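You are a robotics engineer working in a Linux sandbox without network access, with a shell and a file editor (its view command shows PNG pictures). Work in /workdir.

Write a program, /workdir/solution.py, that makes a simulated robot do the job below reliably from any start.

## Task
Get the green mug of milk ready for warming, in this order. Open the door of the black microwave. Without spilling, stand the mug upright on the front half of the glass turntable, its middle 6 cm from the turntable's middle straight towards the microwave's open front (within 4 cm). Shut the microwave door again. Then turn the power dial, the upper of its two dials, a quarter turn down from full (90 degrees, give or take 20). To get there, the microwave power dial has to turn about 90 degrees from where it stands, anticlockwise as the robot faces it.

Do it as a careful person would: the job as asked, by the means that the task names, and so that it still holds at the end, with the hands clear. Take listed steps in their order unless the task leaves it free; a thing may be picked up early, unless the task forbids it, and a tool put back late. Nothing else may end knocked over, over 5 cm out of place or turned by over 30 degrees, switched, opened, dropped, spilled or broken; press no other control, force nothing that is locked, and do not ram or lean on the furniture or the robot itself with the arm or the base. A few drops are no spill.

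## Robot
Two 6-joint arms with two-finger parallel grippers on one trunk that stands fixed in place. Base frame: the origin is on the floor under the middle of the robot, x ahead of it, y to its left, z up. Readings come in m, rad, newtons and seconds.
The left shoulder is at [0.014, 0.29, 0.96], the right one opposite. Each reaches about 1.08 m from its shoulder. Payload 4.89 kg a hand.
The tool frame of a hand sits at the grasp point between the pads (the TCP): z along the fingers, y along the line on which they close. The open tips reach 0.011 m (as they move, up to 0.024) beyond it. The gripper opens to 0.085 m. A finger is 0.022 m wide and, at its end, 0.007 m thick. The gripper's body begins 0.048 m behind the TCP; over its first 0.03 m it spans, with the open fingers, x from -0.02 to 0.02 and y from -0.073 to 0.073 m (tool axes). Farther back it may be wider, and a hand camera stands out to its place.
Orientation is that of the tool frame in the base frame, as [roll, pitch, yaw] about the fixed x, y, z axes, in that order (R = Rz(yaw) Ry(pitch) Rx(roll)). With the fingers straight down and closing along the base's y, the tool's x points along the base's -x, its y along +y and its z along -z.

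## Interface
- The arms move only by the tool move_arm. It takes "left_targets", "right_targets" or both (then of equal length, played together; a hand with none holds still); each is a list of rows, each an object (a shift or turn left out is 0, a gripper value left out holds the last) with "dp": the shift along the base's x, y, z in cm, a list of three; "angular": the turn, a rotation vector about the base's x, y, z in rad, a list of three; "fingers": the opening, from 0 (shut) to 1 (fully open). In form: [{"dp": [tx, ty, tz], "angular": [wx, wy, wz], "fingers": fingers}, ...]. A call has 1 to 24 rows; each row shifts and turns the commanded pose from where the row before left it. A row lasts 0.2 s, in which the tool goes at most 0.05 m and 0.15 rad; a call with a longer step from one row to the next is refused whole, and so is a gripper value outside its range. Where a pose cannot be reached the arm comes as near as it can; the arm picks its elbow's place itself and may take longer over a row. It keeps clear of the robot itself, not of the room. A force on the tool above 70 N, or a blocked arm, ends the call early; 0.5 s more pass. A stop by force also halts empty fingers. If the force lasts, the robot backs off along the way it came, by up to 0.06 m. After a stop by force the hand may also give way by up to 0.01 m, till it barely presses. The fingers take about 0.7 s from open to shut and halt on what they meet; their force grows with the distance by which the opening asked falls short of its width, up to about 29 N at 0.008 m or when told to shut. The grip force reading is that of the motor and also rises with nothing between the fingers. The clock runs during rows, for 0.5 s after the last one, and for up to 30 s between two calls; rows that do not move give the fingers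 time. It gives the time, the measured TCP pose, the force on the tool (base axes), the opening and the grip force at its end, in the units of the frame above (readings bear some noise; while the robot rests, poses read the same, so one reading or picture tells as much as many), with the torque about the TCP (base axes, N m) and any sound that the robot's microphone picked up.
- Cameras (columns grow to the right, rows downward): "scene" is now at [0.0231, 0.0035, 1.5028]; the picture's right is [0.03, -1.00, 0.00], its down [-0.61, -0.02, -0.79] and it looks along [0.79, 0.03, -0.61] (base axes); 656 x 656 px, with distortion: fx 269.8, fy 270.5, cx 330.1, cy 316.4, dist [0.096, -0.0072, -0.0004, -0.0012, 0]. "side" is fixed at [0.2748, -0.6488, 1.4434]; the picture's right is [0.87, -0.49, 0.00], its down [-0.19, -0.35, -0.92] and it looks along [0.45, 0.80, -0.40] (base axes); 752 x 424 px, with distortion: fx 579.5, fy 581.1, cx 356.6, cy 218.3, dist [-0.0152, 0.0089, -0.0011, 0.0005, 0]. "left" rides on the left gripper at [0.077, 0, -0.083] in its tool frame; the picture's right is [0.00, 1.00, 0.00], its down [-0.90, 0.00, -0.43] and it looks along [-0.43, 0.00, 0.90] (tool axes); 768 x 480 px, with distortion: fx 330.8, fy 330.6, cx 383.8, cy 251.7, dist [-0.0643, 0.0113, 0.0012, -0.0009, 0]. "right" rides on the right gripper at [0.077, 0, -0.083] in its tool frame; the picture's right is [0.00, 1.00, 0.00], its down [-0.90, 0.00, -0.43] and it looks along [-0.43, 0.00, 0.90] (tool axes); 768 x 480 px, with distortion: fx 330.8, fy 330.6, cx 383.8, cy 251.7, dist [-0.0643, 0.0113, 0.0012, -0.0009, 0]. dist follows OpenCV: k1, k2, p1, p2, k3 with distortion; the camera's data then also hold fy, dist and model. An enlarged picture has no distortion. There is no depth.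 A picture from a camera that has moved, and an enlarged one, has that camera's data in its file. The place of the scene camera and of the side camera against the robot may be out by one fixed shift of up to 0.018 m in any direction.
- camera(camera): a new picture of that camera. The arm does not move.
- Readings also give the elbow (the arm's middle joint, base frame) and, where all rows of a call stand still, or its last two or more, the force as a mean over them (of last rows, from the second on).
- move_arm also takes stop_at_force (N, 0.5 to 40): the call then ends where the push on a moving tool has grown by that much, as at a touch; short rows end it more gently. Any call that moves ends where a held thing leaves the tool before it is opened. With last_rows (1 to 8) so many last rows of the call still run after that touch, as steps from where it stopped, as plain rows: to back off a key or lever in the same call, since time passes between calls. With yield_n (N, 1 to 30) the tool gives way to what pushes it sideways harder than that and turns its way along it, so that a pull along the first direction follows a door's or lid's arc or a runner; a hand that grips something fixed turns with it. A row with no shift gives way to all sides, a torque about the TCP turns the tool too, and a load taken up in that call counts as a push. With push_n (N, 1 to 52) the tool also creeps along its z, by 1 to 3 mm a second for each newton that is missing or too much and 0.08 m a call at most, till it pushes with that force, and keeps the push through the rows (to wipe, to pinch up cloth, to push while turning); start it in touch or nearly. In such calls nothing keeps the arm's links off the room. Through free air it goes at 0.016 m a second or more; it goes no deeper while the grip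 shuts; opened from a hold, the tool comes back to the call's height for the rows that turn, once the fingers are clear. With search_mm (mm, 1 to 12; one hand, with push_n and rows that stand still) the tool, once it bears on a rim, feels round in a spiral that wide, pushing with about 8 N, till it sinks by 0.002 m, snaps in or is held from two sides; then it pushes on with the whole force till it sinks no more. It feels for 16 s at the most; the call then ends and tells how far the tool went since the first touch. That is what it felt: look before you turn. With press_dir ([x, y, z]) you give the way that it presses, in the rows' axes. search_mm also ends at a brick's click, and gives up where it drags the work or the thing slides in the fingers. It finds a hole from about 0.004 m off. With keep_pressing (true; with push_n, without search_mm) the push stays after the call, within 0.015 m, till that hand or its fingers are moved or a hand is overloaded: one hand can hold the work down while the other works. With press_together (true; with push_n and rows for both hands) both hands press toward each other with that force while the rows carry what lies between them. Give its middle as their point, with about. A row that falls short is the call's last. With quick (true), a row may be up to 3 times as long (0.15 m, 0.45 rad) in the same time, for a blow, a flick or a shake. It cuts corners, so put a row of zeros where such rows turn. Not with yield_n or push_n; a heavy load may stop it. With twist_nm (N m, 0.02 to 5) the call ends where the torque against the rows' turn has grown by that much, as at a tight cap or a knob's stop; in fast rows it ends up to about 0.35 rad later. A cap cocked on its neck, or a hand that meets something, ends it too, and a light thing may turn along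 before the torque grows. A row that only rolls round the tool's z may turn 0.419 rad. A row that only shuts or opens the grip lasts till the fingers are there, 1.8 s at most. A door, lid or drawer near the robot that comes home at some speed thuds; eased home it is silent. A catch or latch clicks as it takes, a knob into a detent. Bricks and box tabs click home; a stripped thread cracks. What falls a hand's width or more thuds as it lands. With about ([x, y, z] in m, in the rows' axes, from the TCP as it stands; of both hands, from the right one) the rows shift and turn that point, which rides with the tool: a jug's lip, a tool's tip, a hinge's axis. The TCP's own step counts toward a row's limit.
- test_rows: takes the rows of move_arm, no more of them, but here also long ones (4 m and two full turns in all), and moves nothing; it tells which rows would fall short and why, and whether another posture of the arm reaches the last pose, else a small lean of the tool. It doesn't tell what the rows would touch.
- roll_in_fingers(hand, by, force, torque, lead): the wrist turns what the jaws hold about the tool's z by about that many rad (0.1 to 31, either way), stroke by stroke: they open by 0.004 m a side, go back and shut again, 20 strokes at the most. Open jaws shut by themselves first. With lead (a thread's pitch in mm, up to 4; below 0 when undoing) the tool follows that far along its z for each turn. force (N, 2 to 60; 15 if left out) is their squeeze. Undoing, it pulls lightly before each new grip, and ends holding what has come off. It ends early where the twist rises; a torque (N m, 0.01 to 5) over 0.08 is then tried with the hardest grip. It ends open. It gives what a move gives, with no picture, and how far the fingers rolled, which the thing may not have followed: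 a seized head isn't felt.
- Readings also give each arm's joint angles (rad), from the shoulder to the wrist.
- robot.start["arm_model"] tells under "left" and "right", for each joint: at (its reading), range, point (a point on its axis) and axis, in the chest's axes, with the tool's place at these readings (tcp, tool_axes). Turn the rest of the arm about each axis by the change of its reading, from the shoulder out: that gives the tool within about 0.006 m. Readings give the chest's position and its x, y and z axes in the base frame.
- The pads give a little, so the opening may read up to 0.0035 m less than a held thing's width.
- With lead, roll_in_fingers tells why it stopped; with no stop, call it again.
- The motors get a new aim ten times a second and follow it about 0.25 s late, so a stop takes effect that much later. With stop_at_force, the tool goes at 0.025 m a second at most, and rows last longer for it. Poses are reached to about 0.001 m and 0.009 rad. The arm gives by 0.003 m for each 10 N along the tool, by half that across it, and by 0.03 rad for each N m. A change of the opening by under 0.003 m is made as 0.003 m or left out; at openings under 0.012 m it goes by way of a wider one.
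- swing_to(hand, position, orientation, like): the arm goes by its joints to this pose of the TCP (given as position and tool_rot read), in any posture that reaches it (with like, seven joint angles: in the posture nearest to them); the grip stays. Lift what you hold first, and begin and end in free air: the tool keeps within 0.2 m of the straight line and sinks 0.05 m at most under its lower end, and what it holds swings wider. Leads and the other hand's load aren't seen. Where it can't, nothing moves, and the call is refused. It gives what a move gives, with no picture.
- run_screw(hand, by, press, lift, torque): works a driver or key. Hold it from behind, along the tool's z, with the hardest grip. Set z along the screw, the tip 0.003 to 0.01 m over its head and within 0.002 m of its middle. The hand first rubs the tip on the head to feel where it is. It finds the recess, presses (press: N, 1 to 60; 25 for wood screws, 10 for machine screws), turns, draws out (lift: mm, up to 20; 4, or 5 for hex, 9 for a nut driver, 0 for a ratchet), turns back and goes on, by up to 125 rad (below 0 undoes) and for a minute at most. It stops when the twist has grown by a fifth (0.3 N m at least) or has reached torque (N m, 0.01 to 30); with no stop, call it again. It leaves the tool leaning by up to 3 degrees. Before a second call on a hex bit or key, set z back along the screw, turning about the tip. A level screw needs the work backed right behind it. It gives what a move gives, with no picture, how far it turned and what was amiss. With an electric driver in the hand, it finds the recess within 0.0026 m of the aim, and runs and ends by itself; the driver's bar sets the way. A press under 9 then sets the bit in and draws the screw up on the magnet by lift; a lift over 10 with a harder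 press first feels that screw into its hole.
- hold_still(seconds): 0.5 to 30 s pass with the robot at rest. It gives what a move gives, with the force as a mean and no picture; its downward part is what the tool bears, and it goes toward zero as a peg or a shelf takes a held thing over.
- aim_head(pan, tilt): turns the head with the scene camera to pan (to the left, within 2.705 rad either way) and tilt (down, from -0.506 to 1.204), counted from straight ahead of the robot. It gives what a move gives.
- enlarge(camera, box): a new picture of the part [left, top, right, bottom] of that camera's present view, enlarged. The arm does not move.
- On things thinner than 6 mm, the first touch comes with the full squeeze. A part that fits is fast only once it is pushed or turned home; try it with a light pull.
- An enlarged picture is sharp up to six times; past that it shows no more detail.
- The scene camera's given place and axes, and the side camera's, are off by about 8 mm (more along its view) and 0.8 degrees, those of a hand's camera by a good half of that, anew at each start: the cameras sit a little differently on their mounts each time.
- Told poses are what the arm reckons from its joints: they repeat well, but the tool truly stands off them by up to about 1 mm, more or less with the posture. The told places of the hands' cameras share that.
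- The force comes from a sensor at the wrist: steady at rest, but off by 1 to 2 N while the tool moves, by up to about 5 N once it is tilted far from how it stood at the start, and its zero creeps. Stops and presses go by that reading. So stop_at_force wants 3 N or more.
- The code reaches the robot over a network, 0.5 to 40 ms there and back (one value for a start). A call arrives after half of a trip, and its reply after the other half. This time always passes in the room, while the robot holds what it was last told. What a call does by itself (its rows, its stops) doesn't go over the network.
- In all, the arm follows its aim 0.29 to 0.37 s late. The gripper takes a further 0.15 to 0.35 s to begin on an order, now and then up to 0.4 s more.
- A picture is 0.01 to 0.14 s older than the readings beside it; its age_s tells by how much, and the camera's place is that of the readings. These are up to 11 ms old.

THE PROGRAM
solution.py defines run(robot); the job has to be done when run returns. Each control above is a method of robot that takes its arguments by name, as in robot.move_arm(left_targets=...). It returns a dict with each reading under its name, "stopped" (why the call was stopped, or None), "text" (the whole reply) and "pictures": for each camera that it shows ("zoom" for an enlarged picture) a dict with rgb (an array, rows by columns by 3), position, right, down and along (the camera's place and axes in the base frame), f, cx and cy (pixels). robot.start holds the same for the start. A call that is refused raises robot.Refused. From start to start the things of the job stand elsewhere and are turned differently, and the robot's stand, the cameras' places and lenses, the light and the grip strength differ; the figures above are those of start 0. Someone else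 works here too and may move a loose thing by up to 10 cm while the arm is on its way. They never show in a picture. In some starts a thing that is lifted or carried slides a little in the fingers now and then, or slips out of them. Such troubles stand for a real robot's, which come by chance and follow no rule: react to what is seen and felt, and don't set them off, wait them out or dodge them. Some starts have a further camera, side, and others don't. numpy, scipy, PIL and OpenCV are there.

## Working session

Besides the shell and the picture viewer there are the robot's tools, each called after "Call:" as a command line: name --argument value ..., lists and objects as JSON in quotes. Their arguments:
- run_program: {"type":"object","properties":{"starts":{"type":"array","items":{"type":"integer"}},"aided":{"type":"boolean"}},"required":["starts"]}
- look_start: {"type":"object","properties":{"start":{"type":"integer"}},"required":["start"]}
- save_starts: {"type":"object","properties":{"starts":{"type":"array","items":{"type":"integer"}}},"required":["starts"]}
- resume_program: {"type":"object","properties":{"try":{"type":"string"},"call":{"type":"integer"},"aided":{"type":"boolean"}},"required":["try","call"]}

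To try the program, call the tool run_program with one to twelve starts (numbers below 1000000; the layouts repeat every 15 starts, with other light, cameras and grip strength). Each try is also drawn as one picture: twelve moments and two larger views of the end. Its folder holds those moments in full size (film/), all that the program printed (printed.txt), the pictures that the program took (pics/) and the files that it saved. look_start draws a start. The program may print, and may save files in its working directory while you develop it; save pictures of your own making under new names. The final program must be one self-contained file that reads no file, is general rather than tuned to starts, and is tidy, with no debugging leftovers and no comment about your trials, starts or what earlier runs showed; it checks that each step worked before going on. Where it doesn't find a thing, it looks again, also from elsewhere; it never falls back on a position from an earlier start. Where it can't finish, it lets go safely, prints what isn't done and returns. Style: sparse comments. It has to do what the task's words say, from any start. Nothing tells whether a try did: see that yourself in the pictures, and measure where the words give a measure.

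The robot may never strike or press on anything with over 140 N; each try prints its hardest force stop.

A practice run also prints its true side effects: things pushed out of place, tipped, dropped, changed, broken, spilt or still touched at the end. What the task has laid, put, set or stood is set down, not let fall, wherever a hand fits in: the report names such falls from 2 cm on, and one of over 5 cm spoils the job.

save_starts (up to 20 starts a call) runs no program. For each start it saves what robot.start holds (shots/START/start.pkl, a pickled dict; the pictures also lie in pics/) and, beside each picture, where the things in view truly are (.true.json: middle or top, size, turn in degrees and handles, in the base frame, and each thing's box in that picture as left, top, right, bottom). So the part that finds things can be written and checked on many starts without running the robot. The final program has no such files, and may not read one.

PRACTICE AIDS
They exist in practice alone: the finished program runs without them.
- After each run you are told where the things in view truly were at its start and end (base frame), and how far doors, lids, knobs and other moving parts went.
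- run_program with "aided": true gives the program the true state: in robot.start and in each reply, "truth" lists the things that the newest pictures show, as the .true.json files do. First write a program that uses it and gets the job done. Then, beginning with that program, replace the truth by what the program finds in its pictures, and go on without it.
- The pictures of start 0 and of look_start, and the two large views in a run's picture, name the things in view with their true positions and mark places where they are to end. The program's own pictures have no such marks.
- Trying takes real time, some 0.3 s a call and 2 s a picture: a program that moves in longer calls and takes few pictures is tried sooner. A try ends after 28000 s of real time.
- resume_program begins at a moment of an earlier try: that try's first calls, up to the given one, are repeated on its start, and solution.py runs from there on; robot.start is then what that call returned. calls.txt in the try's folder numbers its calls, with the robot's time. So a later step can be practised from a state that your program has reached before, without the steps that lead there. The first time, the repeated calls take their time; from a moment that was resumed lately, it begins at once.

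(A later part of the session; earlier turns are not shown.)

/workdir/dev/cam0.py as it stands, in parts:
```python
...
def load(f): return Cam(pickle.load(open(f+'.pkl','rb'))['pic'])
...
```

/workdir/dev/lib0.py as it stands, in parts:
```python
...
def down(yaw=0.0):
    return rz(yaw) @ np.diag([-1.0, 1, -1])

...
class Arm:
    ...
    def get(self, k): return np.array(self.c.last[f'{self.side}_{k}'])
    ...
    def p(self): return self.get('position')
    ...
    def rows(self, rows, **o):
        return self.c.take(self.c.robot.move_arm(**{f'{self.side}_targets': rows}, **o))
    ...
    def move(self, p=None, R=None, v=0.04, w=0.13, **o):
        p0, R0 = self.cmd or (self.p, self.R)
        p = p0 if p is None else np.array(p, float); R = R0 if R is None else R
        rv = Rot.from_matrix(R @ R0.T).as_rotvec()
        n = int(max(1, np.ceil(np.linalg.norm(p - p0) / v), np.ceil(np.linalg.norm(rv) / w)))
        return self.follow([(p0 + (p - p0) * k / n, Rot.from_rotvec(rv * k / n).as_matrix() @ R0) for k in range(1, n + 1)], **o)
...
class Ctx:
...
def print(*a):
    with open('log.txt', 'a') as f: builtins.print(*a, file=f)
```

```bash
cd /workdir; ls runs/004_start5 runs/004_start5/film runs/004_start5/pics | head -100; cat runs/004_start5/log.txt | cut -c1-220
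```

```text
runs/004_start5:
calls.txt
cl.pkl
cr.pkl
film
film.png
l0.pkl
l1.pkl
l2.pkl
l3.pkl
l4.pkl
lh.pkl
log.txt
mugz.pkl
pics
printed.txt
r0.pkl
r1.pkl
r2.pkl
r3.pkl
r4.pkl
r5.pkl
r6.pkl
r7.pkl
r8.pkl
r9.pkl
ra.pkl
rb.pkl
s1z.pkl
s3.pkl
s4z.pkl
scene.pkl
scenez.pkl
solution.py

runs/004_start5/film:
00_0s.png
01_12s.png
02_18s.png
03_30s.png
04_44s.png
05_52s.png
06_66s.png
07_79s.png
08_97s.png
09_117s.png
10_132s.png
11_153s.png

runs/004_start5/pics:
000_left.json
000_left.png
000_right.json
000_right.png
000_scene.json
000_scene.png
000_side.json
000_side.png
002_left.json
002_left.png
004_right.json
004_right.png
012_scene.json
012_scene.png
013_zoom.json
013_zoom.png
014_scene.json
014_scene.png
015_zoom.json
015_zoom.png
017_right.json
017_right.png
020_right.json
020_right.png
023_left.json
023_left.png
024_scene.json
024_scene.png
027_left.json
027_left.png
028_scene.json
028_scene.png
034_left.json
034_left.png
043_left.json
043_left.png
044_scene.json
044_scene.png
050_right.json
050_right.png
051_scene.json
051_scene.png
056_right.json
056_right.png
058_scene.json
058_scene.png
062_right.json
062_right.png
066_left.json
066_left.png
swing right 9.3 None [ 0.4108 -0.4496  1.2558] [-1.166 -0.41   0.     1.74   0.545  0.75  -0.419]
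swing right 11.0 None [ 0.45   -0.6207  1.2702] [-1.503 -0.438  0.     1.944 -0.065 -0.066  0.003]
mug 12.1 [0.7913 0.272  0.    ] -88.0 0 [0.91, 1.005]
A t 15.8 p [ 0.5532 -0.1021  1.049 ] F [-4.2 -3.3 -1.8] T [-0.02 -0.25  0.44] gap 0.0851 0.1
high t 21.8 p [0.6704 0.2315 1.2002] F [-0.2  0.3  0.1] T [-0.07 -0.03 -0.02] gap 0.0851 0.0
mug 21.8 [0.7913 0.272  0.    ] -88.0 0 [0.91, 1.005]
g -0.6981317007977318 d 2.0594885173533086
mug 24.6 [0.7913 0.272  0.    ] -88.0 0 [0.91, 1.005]
down t 28.2 p [0.7905 0.2724 0.9751] F [ 0.1 -0.1  0.5] T [-0.02  0.01  0.01] gap 0.0851 0.1
grip t 30.2 p [0.7901 0.2722 0.975 ] F [-0.8 -0.7  0.4] T [-0.01 -0.09 -0.01] gap 0.0776 42.6
lift t 31.5 p [0.7893 0.2725 0.9898] F [-0.3 -0.1 -4.2] T [ 0.03 -0.04 -0.01] gap 0.0776 42.7
turned t 37.7 p [0.7116 0.2585 0.9899] F [-0.3 -0.5 -4.1] T [ 0.05 -0.04  0.  ] gap 0.0772 40.4
   >> 40.6 ["stopped in row 12 (left hand): the force on the tool changed by as much as was asked; the commanded pose now lies on the row's line, as far along as t"]
STOP stopped in row 12 (left hand): the force on the tool changed by as much as was asked; the commanded pose now l
set t 40.6 p [0.7118 0.2587 0.9821] F [ 0.3  0.2 -2.6] T [ 0.01 -0.06 -0.01] gap 0.0772 39.7
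mug 43.6 [0.7099 0.2587 0.    ] 26.0 0 [0.91, 1.005]
 t 49.6 p [ 0.5627 -0.0723  1.0491] F [-3.1 -5.  -1.7] T [ 0.09 -0.17  0.41] gap 0.0851 0.1
pre t 51.8 p [0.6307 0.2131 0.9687] F [-2.6 -4.6 -1.7] T [ 0.08 -0.21  0.41] gap 0.0851 0.0
mug 51.8 [0.7099 0.2587 0.    ] 26.0 0 [0.91, 1.005]
at t 55.1 p [0.712  0.2591 0.9689] F [-2.7 -4.4 -1.5] T [ 0.05 -0.15  0.34] gap 0.0851 0.1
grip t 56.9 p [0.712  0.2593 0.9694] F [-3.1 -5.2 -1.8] T [ 0.08 -0.23  0.38] gap 0.0776 42.1
lift t 58.1 p [0.712  0.2591 0.9833] F [-2.6 -4.3 -5.9] T [ 0.1  -0.19  0.33] gap 0.0776 42.4
mug 58.1 [0.7101 0.2584 0.    ] 27.0 0 [0.924, 1.019]
park t 65.8 p [ 0.7044 -0.3724  0.9833] F [-2.8 -3.7 -5.6] T [ 0.06 -0.2   0.34] gap 0.0769 39.9
pre handle t 72.0 p [ 0.7341 -0.1641  1.0776] F [-2.2 -1.9  1.6] T [0.28 0.01 0.19] gap 0.0425 0.0
at handle t 76.5 p [ 0.7836 -0.1883  1.0227] F [-2.8 -1.3  1.9] T [ 0.23 -0.03  0.16] gap 0.0425 0.1
grip t 78.5 p [ 0.7836 -0.1888  1.0224] F [-3.8 -2.6  1.9] T [0.25 0.   0.21] gap 0.0115 42.8
open 0.4 t 79.3 p [ 0.7831 -0.1887  1.0224] F [ 2.3 -6.6  2.3] T [ 0.26 -0.03  0.37] gap 0.0115 42.5
open 0.8 t 80.1 p [ 0.7826 -0.1885  1.0228] F [ 8.1 -7.6  3.2] T [ 0.3  -0.05  0.35] gap 0.0115 42.3
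open 1.2 t 80.9 p [ 0.7806 -0.1883  1.0227] F [ 8.8 -9.5  2.7] T [0.32 0.01 0.28] gap 0.0115 42.9
open 1.6 t 81.7 p [ 0.7753 -0.1878  1.0229] F [-4.7 -2.1  2.7] T [ 0.28  0.01 -0.09] gap 0.0115 42.6
open 2 t 82.5 p [ 0.7716 -0.1871  1.0225] F [-6.1 -1.5  1.3] T [ 0.45 -0.12  0.3 ] gap 0.0115 42.5
open 2.5 t 83.2 p [ 0.7695 -0.1864  1.0226] F [-1.8 -4.7  2.5] T [0.53 0.03 0.38] gap 0.0115 42.8
open 3 t 84.0 p [ 0.7678 -0.1864  1.0227] F [-1.4 -4.3  2. ] T [ 0.38 -0.14  0.42] gap 0.0115 42.7
open 5 t 84.8 p [ 0.7559 -0.1838  1.0226] F [-1.5 -3.8  2. ] T [ 0.29 -0.09  0.05] gap 0.0115 42.5
45 t 87.4 p [ 0.5718 -0.0671  1.0228] F [-0.2 -0.1  1.2] T [ 0.05 -0.11  0.02] gap 0.0115 42.6
90 t 90.2 p [0.5084 0.1677 1.0227] F [6.3 0.4 0.3] T [-0.3   0.05 -0.12] gap 0.0115 42.7
front t 94.2 p [ 0.7346 -0.052   0.9782] F [-4.4 -3.4 -6.1] T [-0.04 -0.29  0.45] gap 0.0769 40.1
mouth t 96.8 p [ 0.8751 -0.0526  0.9759] F [-4.4 -3.1 -6.2] T [-0.05 -0.29  0.4 ] gap 0.0769 40.4
in t 100.0 p [ 0.9373 -0.0524  0.9763] F [-4.6 -3.2 -6. ] T [-0.02 -0.27  0.43] gap 0.0769 40.0
   >> 103.2 ["stopped in row 13 (right hand): the force on the tool changed by as much as was asked; the commanded pose now lies on the row's line, as far along as "]
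STOP stopped in row 13 (right hand): the force on the tool changed by as much as was asked; the commanded pose now 
set t 103.2 p [ 0.9377 -0.0527  0.9666] F [-4.3 -2.8 -4.5] T [-0.03 -0.19  0.37] gap 0.0769 40.3
out t 106.5 p [ 0.8471 -0.0524  0.967 ] F [-4.1 -3.1 -2.3] T [-0.03 -0.3   0.4 ] gap 0.0851 0.0
6 t 115.5 p [ 0.7508 -0.1828  1.0228] F [-3.6 -3.   1.3] T [0.2  0.15 0.26] gap 0.0115 43.1
shut 3 t 116.3 p [ 0.7677 -0.1863  1.0227] F [-2.2 -4.3  2.2] T [0.17 0.11 0.31] gap 0.0115 42.7
shut 2 t 117.1 p [ 0.7723 -0.187   1.0228] F [-7.  -2.7  1.2] T [0.31 0.09 0.  ] gap 0.0115 43.3
shut 1.5 t 117.9 p [ 0.7741 -0.1873  1.023 ] F [-10.9  -2.4   1.6] T [0.18 0.1  0.01] gap 0.0115 42.9
shut 1 t 118.6 p [ 0.776  -0.1876  1.0228] F [-11.1  -1.9   1.5] T [0.3  0.16 0.19] gap 0.0115 41.9
shut 0.5 t 119.4 p [ 0.7792 -0.188   1.0228] F [-10.5  -2.8   1. ] T [0.15 0.06 0.08] gap 0.0115 43.6
   >> 120.2 ['heard: click']
shut 0 t 120.2 p [ 0.7818 -0.1885  1.0228] F [-11.   -3.1   1.7] T [ 0.29 -0.03  0.21] gap 0.0115 42.4
shut -0.5 t 121.0 p [ 0.7837 -0.1889  1.0228] F [-14.9  -1.2   1.3] T [0.07 0.14 0.06] gap 0.0115 42.8
shut -1 t 121.8 p [ 0.7837 -0.1889  1.0228] F [-21.5   1.4   1.2] T [0.19 0.07 0.06] gap 0.0115 42.7
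shut -1.5 t 122.6 p [ 0.7839 -0.189   1.0228] F [-30.1   5.4   1.4] T [0.25 0.23 0.08] gap 0.0115 42.5
dial t 136.9 p [ 0.7958 -0.2732  1.0441] F [-4.5 -3.4 -2.3] T [-0.02 -0.28  0.44] gap 0.0533 0.1
grip t 138.9 p [ 0.7955 -0.2737  1.044 ] F [-4.4 -7.3 -2.2] T [-0.03 -0.26  0.91] gap 0.0392 42.3
dial 15 t 140.1 p [ 0.7953 -0.2737  1.044 ] F [-3.9 -5.2 -2.2] T [ 0.   -0.33 -0.08] gap 0.0389 42.4
dial 30 t 141.5 p [ 0.7952 -0.2738  1.0442] F [-4.1 -6.  -2. ] T [ 0.   -0.47 -0.1 ] gap 0.0389 42.3
dial 45 t 142.8 p [ 0.795  -0.2739  1.0442] F [-7.1 -8.  -0.6] T [0.01 0.   0.62] gap 0.0389 42.2
   >> 144.2 ['heard: click']
dial 60 t 144.2 p [ 0.7948 -0.2739  1.0443] F [-8.1 -7.6 -0.5] T [-0.01 -0.27  0.24] gap 0.0389 41.8
dial 75 t 145.3 p [ 0.7947 -0.2739  1.0444] F [-9.  -7.  -0.9] T [ 0.03 -0.55  0.24] gap 0.0389 42.2
dial 90 t 146.5 p [ 0.7944 -0.274   1.0445] F [-5.8 -7.4 -2.1] T [ 0.   -0.46  0.27] gap 0.0389 42.2
```

View /workdir/start0/pics/000_side.png

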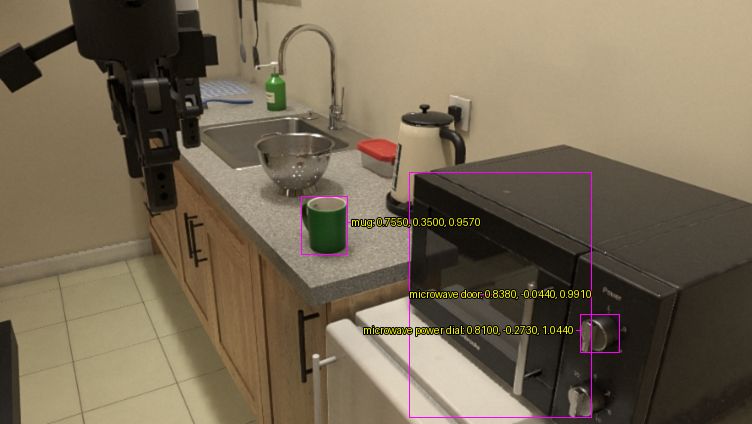

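View /workdir/runs/004_start5/film.png

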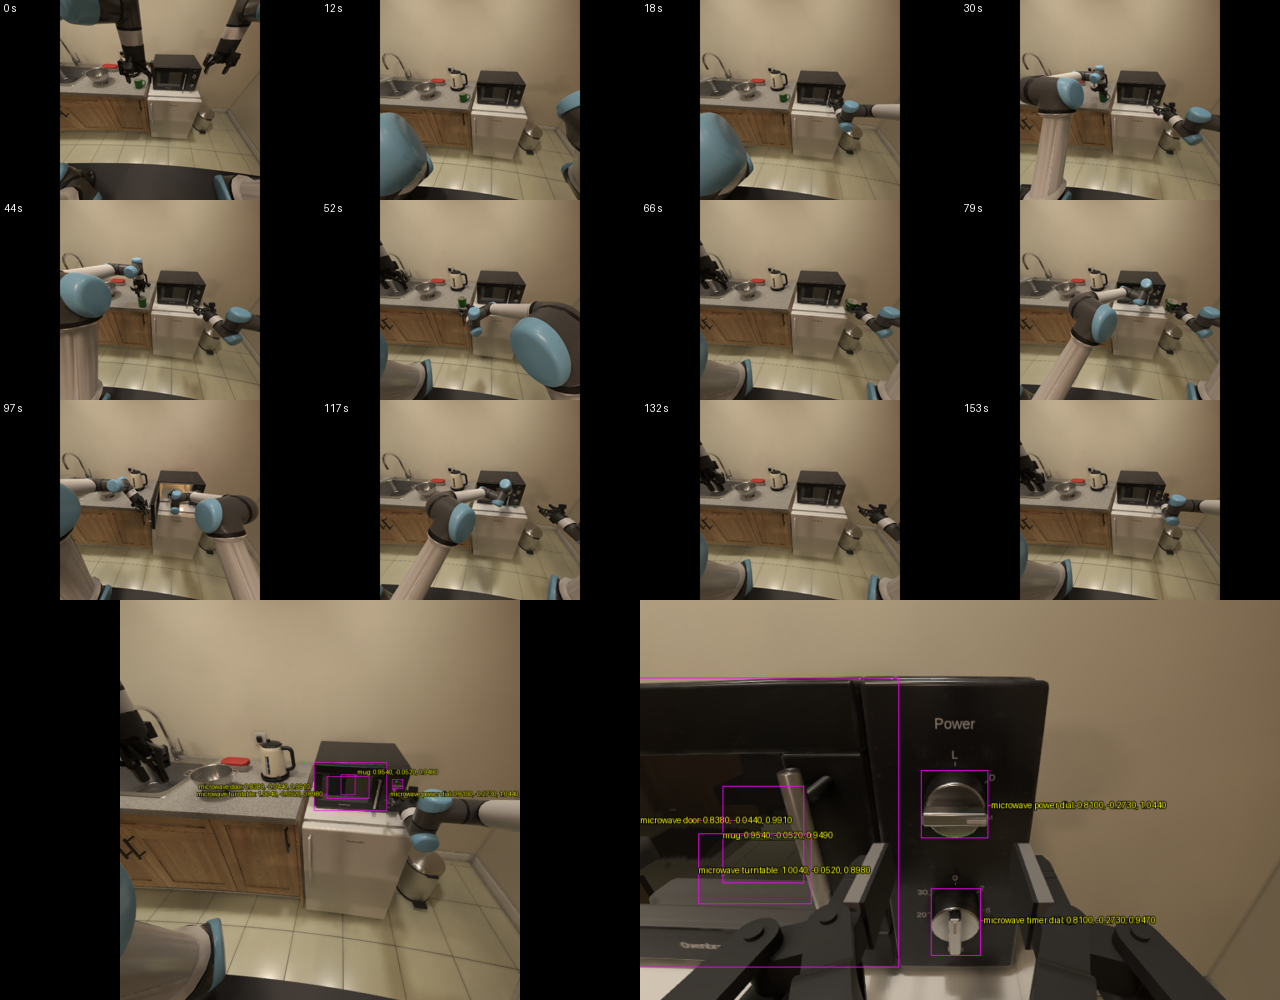

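```bash
cd /workdir; cat > /tmp/s.py <<'E'
import json,glob,pickle,numpy as np
for s in range(20):
    fs=sorted(glob.glob(f'shots/{s}/**/*.true.json',recursive=True))
    T={}
    for f in fs:
        t=json.load(open(f)); t=t['things'] if isinstance(t,dict) else t
        for x in t: T[x['name']]=x
    st=pickle.load(open(f'shots/{s}/start.pkl','rb'))
    H=np.array(T['microwave door']['pivot'])
    m=T.get('mug')
    if m:
        a=np.radians(m['yaw']); p=np.array(m['centre'])-0.019*np.array([np.cos(a),np.sin(a),0])
    print(s,H[:2],(p[:2].round(3),(p-H)[:2].round(3),m['yaw']) if m else None,st['left_position'],st['right_position'],list(st['pictures']))
print(T)
print({k:v for k,v in st.items() if k not in('pictures','text')})
E
python3 /tmp/s.py
```

```text
0 [0.824 0.128] (array([0.761, 0.332]), array([-0.063,  0.204]), 107.0) [0.4535, 0.1391, 1.2369] [0.3614, -0.1402, 1.2707] ['scene', 'right', 'left', 'side']
1 [0.824 0.128] (array([0.828, 0.405]), array([0.004, 0.277]), 164.0) [0.5097, 0.2345, 1.1797] [0.4213, -0.2166, 1.2493] ['scene', 'right', 'left', 'side']
2 [0.824 0.128] (array([0.823, 0.392]), array([-0.001,  0.264]), -15.0) [0.5372, 0.1603, 1.1795] [0.5407, -0.3361, 1.1808] ['scene', 'right', 'left', 'side']
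3 [ 0.674 -0.022] (array([0.636, 0.267]), array([-0.038,  0.289]), 174.0) [0.3871, 0.0305, 1.2464] [0.4404, -0.3461, 1.249] ['scene', 'right', 'left', 'side']
4 [0.824 0.128] (array([0.752, 0.378]), array([-0.072,  0.25 ]), -11.0) [0.5169, 0.2171, 1.2123] [0.5116, -0.229, 1.1979] ['scene', 'right', 'left', 'side']
5 [0.824 0.128] (array([0.791, 0.272]), array([-0.033,  0.144]), -88.0) [0.3678, 0.1248, 1.2535] [0.4942, -0.2649, 1.2468] ['scene', 'right', 'left', 'side']
6 [0.874 0.178] (array([0.828, 0.373]), array([-0.046,  0.195]), 18.0) [0.5219, 0.2051, 1.1901] [0.5051, -0.243, 1.1905] ['scene', 'right', 'left', 'side']
7 [0.824 0.128] (array([0.823, 0.319]), array([-0.001,  0.191]), -107.0) [0.4499, 0.1502, 1.2478] [0.5005, -0.2515, 1.2386] ['scene', 'right', 'left', 'side']
8 [0.824 0.128] (array([0.789, 0.358]), array([-0.035,  0.23 ]), 4.0) [0.3688, 0.1196, 1.2844] [0.498, -0.257, 1.1949] ['scene', 'right', 'left', 'side']
9 [0.824 0.128] (array([0.839, 0.421]), array([0.015, 0.293]), 93.0) [0.4414, 0.1729, 1.2348] [0.514, -0.2254, 1.1869] ['scene', 'right', 'left', 'side']
10 [0.774 0.178] (array([0.819, 0.407]), array([0.045, 0.229]), 178.0) [0.4179, 0.224, 1.2639] [0.4474, -0.1572, 1.2071] ['scene', 'right', 'left', 'side']
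11 [0.674 0.178] (array([0.692, 0.418]), array([0.018, 0.24 ]), -167.0) [0.4164, 0.2267, 1.2593] [0.5267, -0.1925, 1.1905] ['scene', 'right', 'left', 'side']
12 [0.874 0.178] (array([0.78, 0.47]), array([-0.094,  0.292]), -79.0) [0.4953, 0.2626, 1.2336] [0.5087, -0.2351, 1.215] ['scene', 'right', 'left', 'side']
13 [0.824 0.128] (array([0.844, 0.344]), array([0.02 , 0.216]), -11.0) [0.4317, 0.1968, 1.2671] [0.4357, -0.1864, 1.2665] ['scene', 'right', 'left', 'side']
14 [0.774 0.178] (array([0.769, 0.404]), array([-0.005,  0.226]), 82.0) [0.4321, 0.1952, 1.249] [0.5096, -0.2342, 1.1743] ['scene', 'right', 'left', 'side']
15 [0.824 0.128] (array([0.761, 0.332]), array([-0.063,  0.204]), 107.0) [0.3717, 0.1097, 1.2679] [0.4743, -0.2983, 1.1864] ['scene', 'right', 'left', 'side']
16 [0.824 0.128] (array([0.828, 0.405]), array([0.004, 0.277]), 164.0) [0.4501, 0.1483, 1.2172] [0.5015, -0.2506, 1.2134] ['scene', 'right', 'left', 'side']
17 [0.824 0.128] (array([0.823, 0.392]), array([-0.001,  0.264]), -15.0) [0.4478, 0.1567, 1.2039] [0.4051, -0.246, 1.2647] ['scene', 'right', 'left', 'side']
18 [ 0.674 -0.022] (array([0.636, 0.267]), array([-0.038,  0.289]), 174.0) [0.3869, 0.0296, 1.2526] [0.525, -0.4022, 1.225] ['scene', 'right', 'left', 'side']
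19 [0.824 0.128] (array([0.752, 0.378]), array([-0.072,  0.25 ]), -11.0) [0.4583, 0.1211, 1.1779] [0.436, -0.1872, 1.249] ['scene', 'right', 'left', 'side']
{'microwave door': {'name': 'microwave door', 'centre': [0.838, -0.044, 0.991], 'handles': [[0.786, -0.189, 0.991]], 'moves': 'turns', 'axis': [0.0, 0.0, -1.0], 'pivot': [0.824, 0.128, 0.985], 'now': 0.0, 'shut_open': [0.0, 100.0], 'box': [415, 169, 587, 412]}, 'mug': {'name': 'mug', 'centre': [0.771, 0.374, 0.957], 'size': [0.116, 0.078, 0.095], 'yaw': -11.0, 'tilt': 0, 'foot_top_z': [0.91, 1.005], 'handles': [[0.823, 0.364, 0.965]], 'box': [307, 183, 362, 238]}, 'microwave power dial': {'name': 'microwave power dial', 'centre': [0.81, -0.273, 1.044], 'handles': [[0.81, -0.273, 1.044]], 'moves': 'turns', 'axis': [1.0, 0.0, 0.0], 'pivot': [0.824, -0.273, 1.044], 'now': 180.0, 'shut_open': [0.0, 180.0], 'box': [573, 315, 610, 352]}}
{'stopped': None, 't': 0.0, 'left_position': [0.4583, 0.1211, 1.1779], 'left_tool_rot': [-3.141, 0.0, -3.142], 'left_contact_force': [0.0, 0.0, 0.0], 'left_wrist_torque': [0.0, 0.0, 0.0], 'left_finger_gap': 0.0851, 'left_gripper_force': 0.0, 'left_joint angles': [0.372, -0.026, 0.0, 1.506, 1.482, 1.571, 0.37], 'left_elbow': [0.047, 0.4172, 1.3849], 'right_position': [0.436, -0.1872, 1.249], 'right_tool_rot': [3.141, 0.002, -3.141], 'right_contact_force': [0.0, 0.0, 0.0], 'right_wrist_torque': [0.0, 0.0, 0.0], 'right_finger_gap': 0.0851, 'right_gripper_force': 0.1, 'right_joint angles': [0.246, -0.131, 0.0, 1.419, 1.29, 1.571, 0.246], 'right_elbow': [0.0049, -0.427, 1.381], 'chest position': [0.0, 0.0, 0.96], 'chest axes': [[1.0, 0.0, 0.0], [0.0, 1.0, 0.0], [0.0, 0.0, 1.0]], 'head pan, tilt': [0.099, 0.534], 'arm_model': {'left': {'at': [0.37123, -0.02531, 0.0, 1.50604, 1.48109, 1.5708, 0.37053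], 'range': [[-2.96706, 2.96706], [-1.65806, 1.95477], [0.0, 0.0], [0.03491, 2.86234], [-1.15192, 4.76475], [-2.96706, 2.96706], [-3.05433, 3.05433]], 'point': [[0.06, 0.42, 0.0], [0.01, 0.2914, 0.0], [0.01, 0.2914, 0.0], [0.0474, 0.4174, 0.4249], [0.4113, 0.2758, 0.4601], [0.3652, 0.1574, 0.4601], [0.4584, 0.1212, 0.3602]], 'axis': [[0.0, 0.0, -1.0], [0.3627, 0.9319, 0.0], [0.0, 0.0, 0.0], [0.3627, 0.9319, 0.0], [-0.3627, -0.9319, 0.0], [0.9319, -0.3627, 0.0003], [-0.0003, 0.0001, 1.0]], 'slides': [False, False, False, False, False, False, False], 'tcp': [0.4585, 0.1211, 0.2181], 'tool_axes': [[-1.0, 0.0007, -0.0003], [0.0007, 1.0, -0.0001], [0.0003, -0.0001, -1.0]]}, 'right': {'at': [0.24662, -0.13055, 0.0, 1.41843, 1.28927, 1.57132, 0.24679], 'range': [[-2.96706, 2.96706], [-1.65806, 1.95477], [0.0, 0.0], [0.03491, 2.86234], [-1.15192, 4.76475], [-2.96706, 2.96706], [-3.05433, 3.05433]], 'point': [[0.06, -0.42, 0.0], [0.0263, -0.2862, 0.0], [0.0263, -0.2862, 0.0], [0.0046, -0.4267, 0.4214], [0.3696, -0.3348, 0.5308], [0.3386, -0.2117, 0.5308], [0.4357, -0.1873, 0.431]], 'axis': [[0.0, 0.0, 1.0], [-0.2441, 0.9697, 0.0], [0.0, 0.0, 0.0], [-0.2441, 0.9697, 0.0], [0.2441, -0.9697, 0.0], [-0.9697, -0.2441, -0.0014], [0.0015, -0.0002, -1.0]], 'slides': [False, False, False, False, False, False, False], 'tcp': [0.436, -0.1873, 0.2889], 'tool_axes': [[-1.0, 0.0002, -0.0015], [0.0002, 1.0, -0.0002], [0.0015, -0.0002, -1.0]]}}}
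```

```bash
cd /workdir; grep -l test_rows runs/*/calls.txt dev/*.py; cut -c1-260 runs/004_start3/log.txt | head -30; echo ------; cut -c1-200 runs/004_start1/log.txt | head -42
```

```text
swing right 9.8 None [ 0.4105 -0.4489  1.2549] [-1.168 -0.414  0.     1.744  0.546  0.75  -0.415]
swing right 11.6 None [ 0.45   -0.6201  1.2701] [-1.503 -0.433  0.     1.941 -0.098 -0.07  -0.035]
mug 12.7 [0.6359 0.267  0.    ] 174.0 0 [0.91, 1.005]
A t 14.4 p [ 0.4306 -0.4584  1.1723] F [-0.6 -2.1 -1.5] T [ 0.03 -0.27  0.32] gap 0.0851 0.1
high t 20.6 p [0.5149 0.2262 1.1998] F [ 0.1  0.8 -0.2] T [-0.12  0.01  0.01] gap 0.0851 0.1
mug 20.6 [0.6359 0.267  0.    ] 174.0 0 [0.91, 1.005]
g 0.3490658503988659 d -2.5132741228718345
mug 23.1 [0.6359 0.267  0.    ] 174.0 0 [0.91, 1.005]
down t 26.8 p [0.6356 0.2665 0.9753] F [ 0.2  0.3 -0.1] T [-0.05  0.02  0.01] gap 0.0851 0.0
grip t 28.8 p [0.6354 0.2667 0.9755] F [-0.9  0.7  1. ] T [-0.16 -0.02  0.01] gap 0.0768 43.4
lift t 30.2 p [0.6352 0.2667 0.9905] F [-0.4  0.3 -4.7] T [-0.06 -0.08  0.01] gap 0.0768 43.1
turned t 38.6 p [0.5621 0.1077 0.9912] F [ 0.2  0.4 -4.5] T [-0.07  0.03  0.  ] gap 0.0773 43.9
   >> 40.0 ["stopped in row 5 (left hand): the force on the tool changed by as much as was asked; the commanded pose now lies on the row's line, as far along as th"]
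STOP stopped in row 5 (left hand): the force on the tool changed by as much as was asked; the commanded pose now li
set t 40.0 p [0.562  0.1076 0.9892] F [-0.6 -0.1 -2.7] T [ 0.02 -0.08  0.01] gap 0.0773 43.9
mug 43.3 [0.5595 0.1055 0.    ] 30.0 0 [0.91, 1.005]
 t 50.5 p [ 0.4406 -0.4285  1.1721] F [-0.7 -1.6 -0.6] T [ 0.09 -0.08  0.16] gap 0.0851 0.1
pre t 52.7 p [ 0.508  -0.1459  1.0926] F [-1.  -2.  -0.4] T [ 0.07 -0.06  0.21] gap 0.0851 0.1
mug 52.7 [0.5595 0.1055 0.    ] 30.0 0 [0.91, 1.005]
at t 56.1 p [ 0.5888 -0.0992  1.0926] F [-1.4 -1.4 -0.9] T [ 0.1  -0.12  0.08] gap 0.0851 0.0
grip t 58.8 p [ 0.5888 -0.0992  1.0926] F [-1.5 -1.3 -1.2] T [ 0.11 -0.15  0.08] gap 0.0 34.7
lift t 70.7 p [ 0.6136 -0.3053  1.2325] F [-1.  -0.8 -0.7] T [ 0.09 -0.08  0.03] gap 0.0 34.6
mug 70.7 [0.5595 0.1055 0.    ] 30.0 0 [0.91, 1.005]
park t 77.6 p [ 0.5791 -0.7266  1.11  ] F [-1.  -0.8 -0.9] T [ 0.07 -0.12  0.06] gap 0.0 35.0
pre handle t 83.5 p [ 0.5834 -0.3144  1.0777] F [-0.4 -1.1  0.4] T [ 0.21 -0.05  0.16] gap 0.0423 0.0
at handle t 87.2 p [ 0.6336 -0.3374  1.0231] F [ 0.2 -0.4  0.5] T [0.14 0.02 0.1 ] gap 0.0423 0.0
grip t 89.3 p [ 0.6336 -0.3377  1.0228] F [-0.8 -2.   0.2] T [ 0.08 -0.06  0.07] gap 0.0115 43.7
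open 0.4 t 90.1 p [ 0.6333 -0.3377  1.0228] F [ 5.1 -5.6  0.4] T [ 0.13 -0.07  0.28] gap 0.0115 43.4
open 0.8 t 91.0 p [ 0.6329 -0.3376  1.0231] F [10.5 -6.7  1.3] T [ 0.16 -0.04  0.2 ] gap 0.0115 43.1
open 1.2 t 91.8 p [ 0.6325 -0.3375  1.0231] F [ 15.7 -10.6   1. ] T [ 0.14 -0.14  0.11] gap 0.0115 43.9
------
swing right 9.9 None [ 0.4103 -0.4483  1.255 ] [-1.166 -0.414  0.     1.742  0.548  0.752 -0.414]
swing right 11.7 None [ 0.4503 -0.6206  1.2697] [-1.501 -0.443  0.     1.948 -0.059 -0.07   0.007]
mug 12.8 [0.8283 0.4048 0.    ] 164.0 0 [0.91, 1.005]
A t 16.6 p [ 0.5534 -0.1021  1.0504] F [0.9 6.5 1.2] T [-0.02  0.26 -0.75] gap 0.0851 0.1
high t 23.0 p [0.7091 0.3645 1.1995] F [ 0.1 -0.8  0.8] T [0.11 0.02 0.  ] gap 0.0851 0.0
mug 23.0 [0.8283 0.4048 0.    ] 164.0 0 [0.91, 1.005]
g 0.17453292519943295 d -2.3387411976724017
mug 25.8 [0.8283 0.4048 0.    ] 164.0 0 [0.91, 1.005]
down t 29.7 p [0.8288 0.4042 0.9748] F [ 0.8 -0.4  1.3] T [ 0.06  0.09 -0.01] gap 0.0851 0.1
grip t 31.6 p [0.8288 0.4045 0.9747] F [ 0.9 -1.5  0.8] T [ 0.14  0.08 -0.04] gap 0.0768 34.9
lift t 32.9 p [0.8294 0.4045 0.989 ] F [ 1.  -1.1 -4.2] T [ 0.18  0.12 -0.03] gap 0.0768 34.5
turned t 41.4 p [0.7124 0.2576 0.9889] F [ 0.6 -0.6 -3. ] T [ 0.08  0.12 -0.01] gap 0.0768 34.5
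   >> 45.5 ["stopped in row 18 (left hand): the force on the tool changed by as much as was asked; the commanded pose now lies on the row's line, as far along as t"]
STOP stopped in row 18 (left hand): the force on the tool changed by as much as was asked; the commanded pose now l
set t 45.5 p [0.7123 0.2577 0.975 ] F [ 0.9 -0.7 -1. ] T [0.1  0.09 0.  ] gap 0.0768 34.0
mug 49.0 [0.7115 0.2585 0.    ] 30.0 0 [0.91, 1.005]
 t 56.0 p [ 0.5634 -0.0719  1.0511] F [ 1.5  5.7 -0.3] T [ 0.02  0.06 -0.43] gap 0.0851 0.0
pre t 58.4 p [0.633  0.2137 0.9701] F [ 1.6  6.2 -0.3] T [ 0.01  0.08 -0.48] gap 0.0851 0.1
mug 58.4 [0.7115 0.2585 0.    ] 30.0 0 [0.91, 1.005]
at t 62.0 p [0.7136 0.2598 0.9712] F [ 1.   6.  -0.2] T [-0.02  0.08 -0.52] gap 0.0851 0.2
grip t 64.2 p [0.7138 0.2594 0.9711] F [ 1.4  5.5 -0.1] T [ 0.06  0.08 -0.47] gap 0.0768 34.7
lift t 66.6 p [0.7135 0.2595 0.9887] F [3.1 5.8 2.9] T [-0.13  0.07 -0.4 ] gap 0.0777 34.6
mug 66.6 [0.7125 0.2585 0.    ] 30.0 0 [0.91, 1.005]
park t 74.7 p [ 0.704  -0.3707  0.9856] F [1.7 6.  0.4] T [-0.04  0.17 -0.54] gap 0.0777 34.7
pre handle t 80.2 p [ 0.7329 -0.166   1.0755] F [ 1.6 -1.1  4.7] T [ 0.28  0.56 -0.01] gap 0.0429 0.1
at handle t 84.0 p [ 0.7832 -0.1891  1.0212] F [ 2.3 -0.9  4.5] T [ 0.25  0.67 -0.06] gap 0.0429 0.0
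grip t 86.1 p [ 0.7841 -0.1874  1.0212] F [3.1 2.9 4.9] T [0.38 0.72 0.02] gap 0.0117 35.1
open 0.4 t 87.1 p [ 0.7837 -0.1873  1.0212] F [8.2 0.5 4.5] T [0.28 0.66 0.11] gap 0.0117 35.0
open 0.8 t 88.0 p [ 0.7835 -0.1874  1.0211] F [13.7 -0.3  4.5] T [0.23 0.63 0.07] gap 0.0117 34.7
open 1.2 t 89.0 p [ 0.7805 -0.1867  1.0212] F [13.4 -1.5  4.5] T [0.26 0.63 0.03] gap 0.0117 34.8
open 1.6 t 89.9 p [ 0.7766 -0.1863  1.021 ] F [6.7 0.8 4.6] T [ 0.25  0.62 -0.19] gap 0.0117 34.6
open 2 t 90.8 p [ 0.772  -0.1856  1.0211] F [-0.5  5.8  4.8] T [0.19 0.69 0.03] gap 0.0117 34.9
open 2.5 t 91.7 p [ 0.77   -0.1853  1.021 ] F [3.6 1.9 4.2] T [0.33 0.6  0.13] gap 0.0117 34.9
open 3 t 92.7 p [ 0.7685 -0.1851  1.0212] F [4.5 2.9 4.4] T [0.26 0.67 0.09] gap 0.0117 35.1
open 5 t 93.6 p [ 0.7568 -0.1827  1.0213] F [3.7 3.9 4. ] T [ 0.15  0.48 -0.13] gap 0.0117 34.6
45 t 96.3 p [ 0.5729 -0.0669  1.0213] F [7.4 4.  2.9] T [ 0.27  0.36 -0.28] gap 0.0117 34.8
90 t 99.3 p [0.5082 0.1669 1.0215] F [ 8.  -0.6  0.1] T [-0.04  0.27 -0.2 ] gap 0.0117 34.7
front t 104.4 p [ 0.7348 -0.0522  0.9812] F [1.1 6.2 1.2] T [ 0.    0.27 -0.74] gap 0.0777 35.0
mouth t 107.2 p [ 0.8694 -0.0508  0.9829] F [-13.5   5.9   9.4] T [-0.03  1.31 -0.68] gap 0.0777 34.4
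   >> 108.2 ["stopped in row 3 (right hand): the force on the tool changed by as much as was asked; the commanded pose now lies on the row's line, as far along as t"]
STOP stopped in row 3 (right hand): the force on the tool changed by as much as was asked; the commanded pose now l
in t 108.2 p [ 0.8756 -0.0513  0.9833] F [2.4 6.  0.9] T [ 0.    0.11 -0.69] gap 0.0777 34.2
```

```bash
cd /workdir; cat > /tmp/e4.py <<'E'

def run(robot):
    np.set_printoptions(precision=4, suppress=True)
    c = Ctx(robot); L, R = c.L, c.Rr
    def tr(arm, poses):
        p, Q = arm.p, arm.R; rows = []
        for p2, Q2 in poses:
            p2 = np.array(p2)
            rows.append({'dp': ((p2 - p) * 100).tolist(), 'angular': Rot.from_matrix(Q2 @ Q.T).as_rotvec().tolist()}); p, Q = p2, Q2
        r = robot.test_rows(**{arm.side + '_targets': rows}); print({k: v for k, v in r.items()})
    tr(L, [([0.78, 0.35, 1.0], down())])
    tr(L, [([0.78, 0.35, 1.0], down()), ([0.98, 0.35, 1.0], down()), ([0.7, 0.3, 1.0], down(1.5)), ([0.7, 0.3, 1.0], down(3.1))])
    for x in (0.85, 0.87, 0.89, 0.91, 0.93, 0.95, 0.97):
        print(x); tr(L, [([0.75, 0.4, 1.2], down()), ([x, 0.4, 1.06], down()), ([x, 0.4, 0.975], down())])
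    r = L.move([0.6, 0.4, 1.4], down())
    r = L.move([1.0, 0.4, 1.4], down()); print({k: v for k, v in r.items() if k not in ('text',)})
    L.cmd = None
    r = L.rows([{'dp': [-3, 0, 0]}]); print(L.p)
E
cat dev/lib0.py /tmp/e4.py > solution.py
```

```text
(no output)
```

Call:
run_program --starts '[0]' --aided true

```text
start 0: the program ran to its end; ended at 5 s after 12 calls; force stops 0; side effects: none; picture: runs/005_start0/film.png
truly, at the start (base frame, m): microwave door middle [0.838, -0.044, 0.991], turned to 0.0 degrees (shut 0.0, open 100.0); mug middle [0.755, 0.35, 0.957], turned 107.0 degrees; microwave plate top [1.004, -0.052, 0.902], turned -90.0 degrees; microwave power dial middle [0.81, -0.273, 1.044], turned to 180.0 degrees (shut 0.0, open 180.0)
truly, at the end (base frame, m): microwave door middle [0.838, -0.044, 0.991], turned to 0.0 degrees (shut 0.0, open 100.0); mug middle [0.755, 0.35, 0.957], turned 107.0 degrees; microwave plate top [1.004, -0.052, 0.902], turned -90.0 degrees; microwave power dial middle [0.81, -0.273, 1.044], turned to 180.0 degrees (shut 0.0, open 180.0)
truly, parts that move: microwave door turns from 0 (shut) to 100 (open) degrees: 0 at the start, 0 to 0 on the way, 0 at the end; microwave power dial turns from 0 (shut) to 180 (open) degrees: 180 at the start, 180 to 180 on the way, 180 at the end
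```

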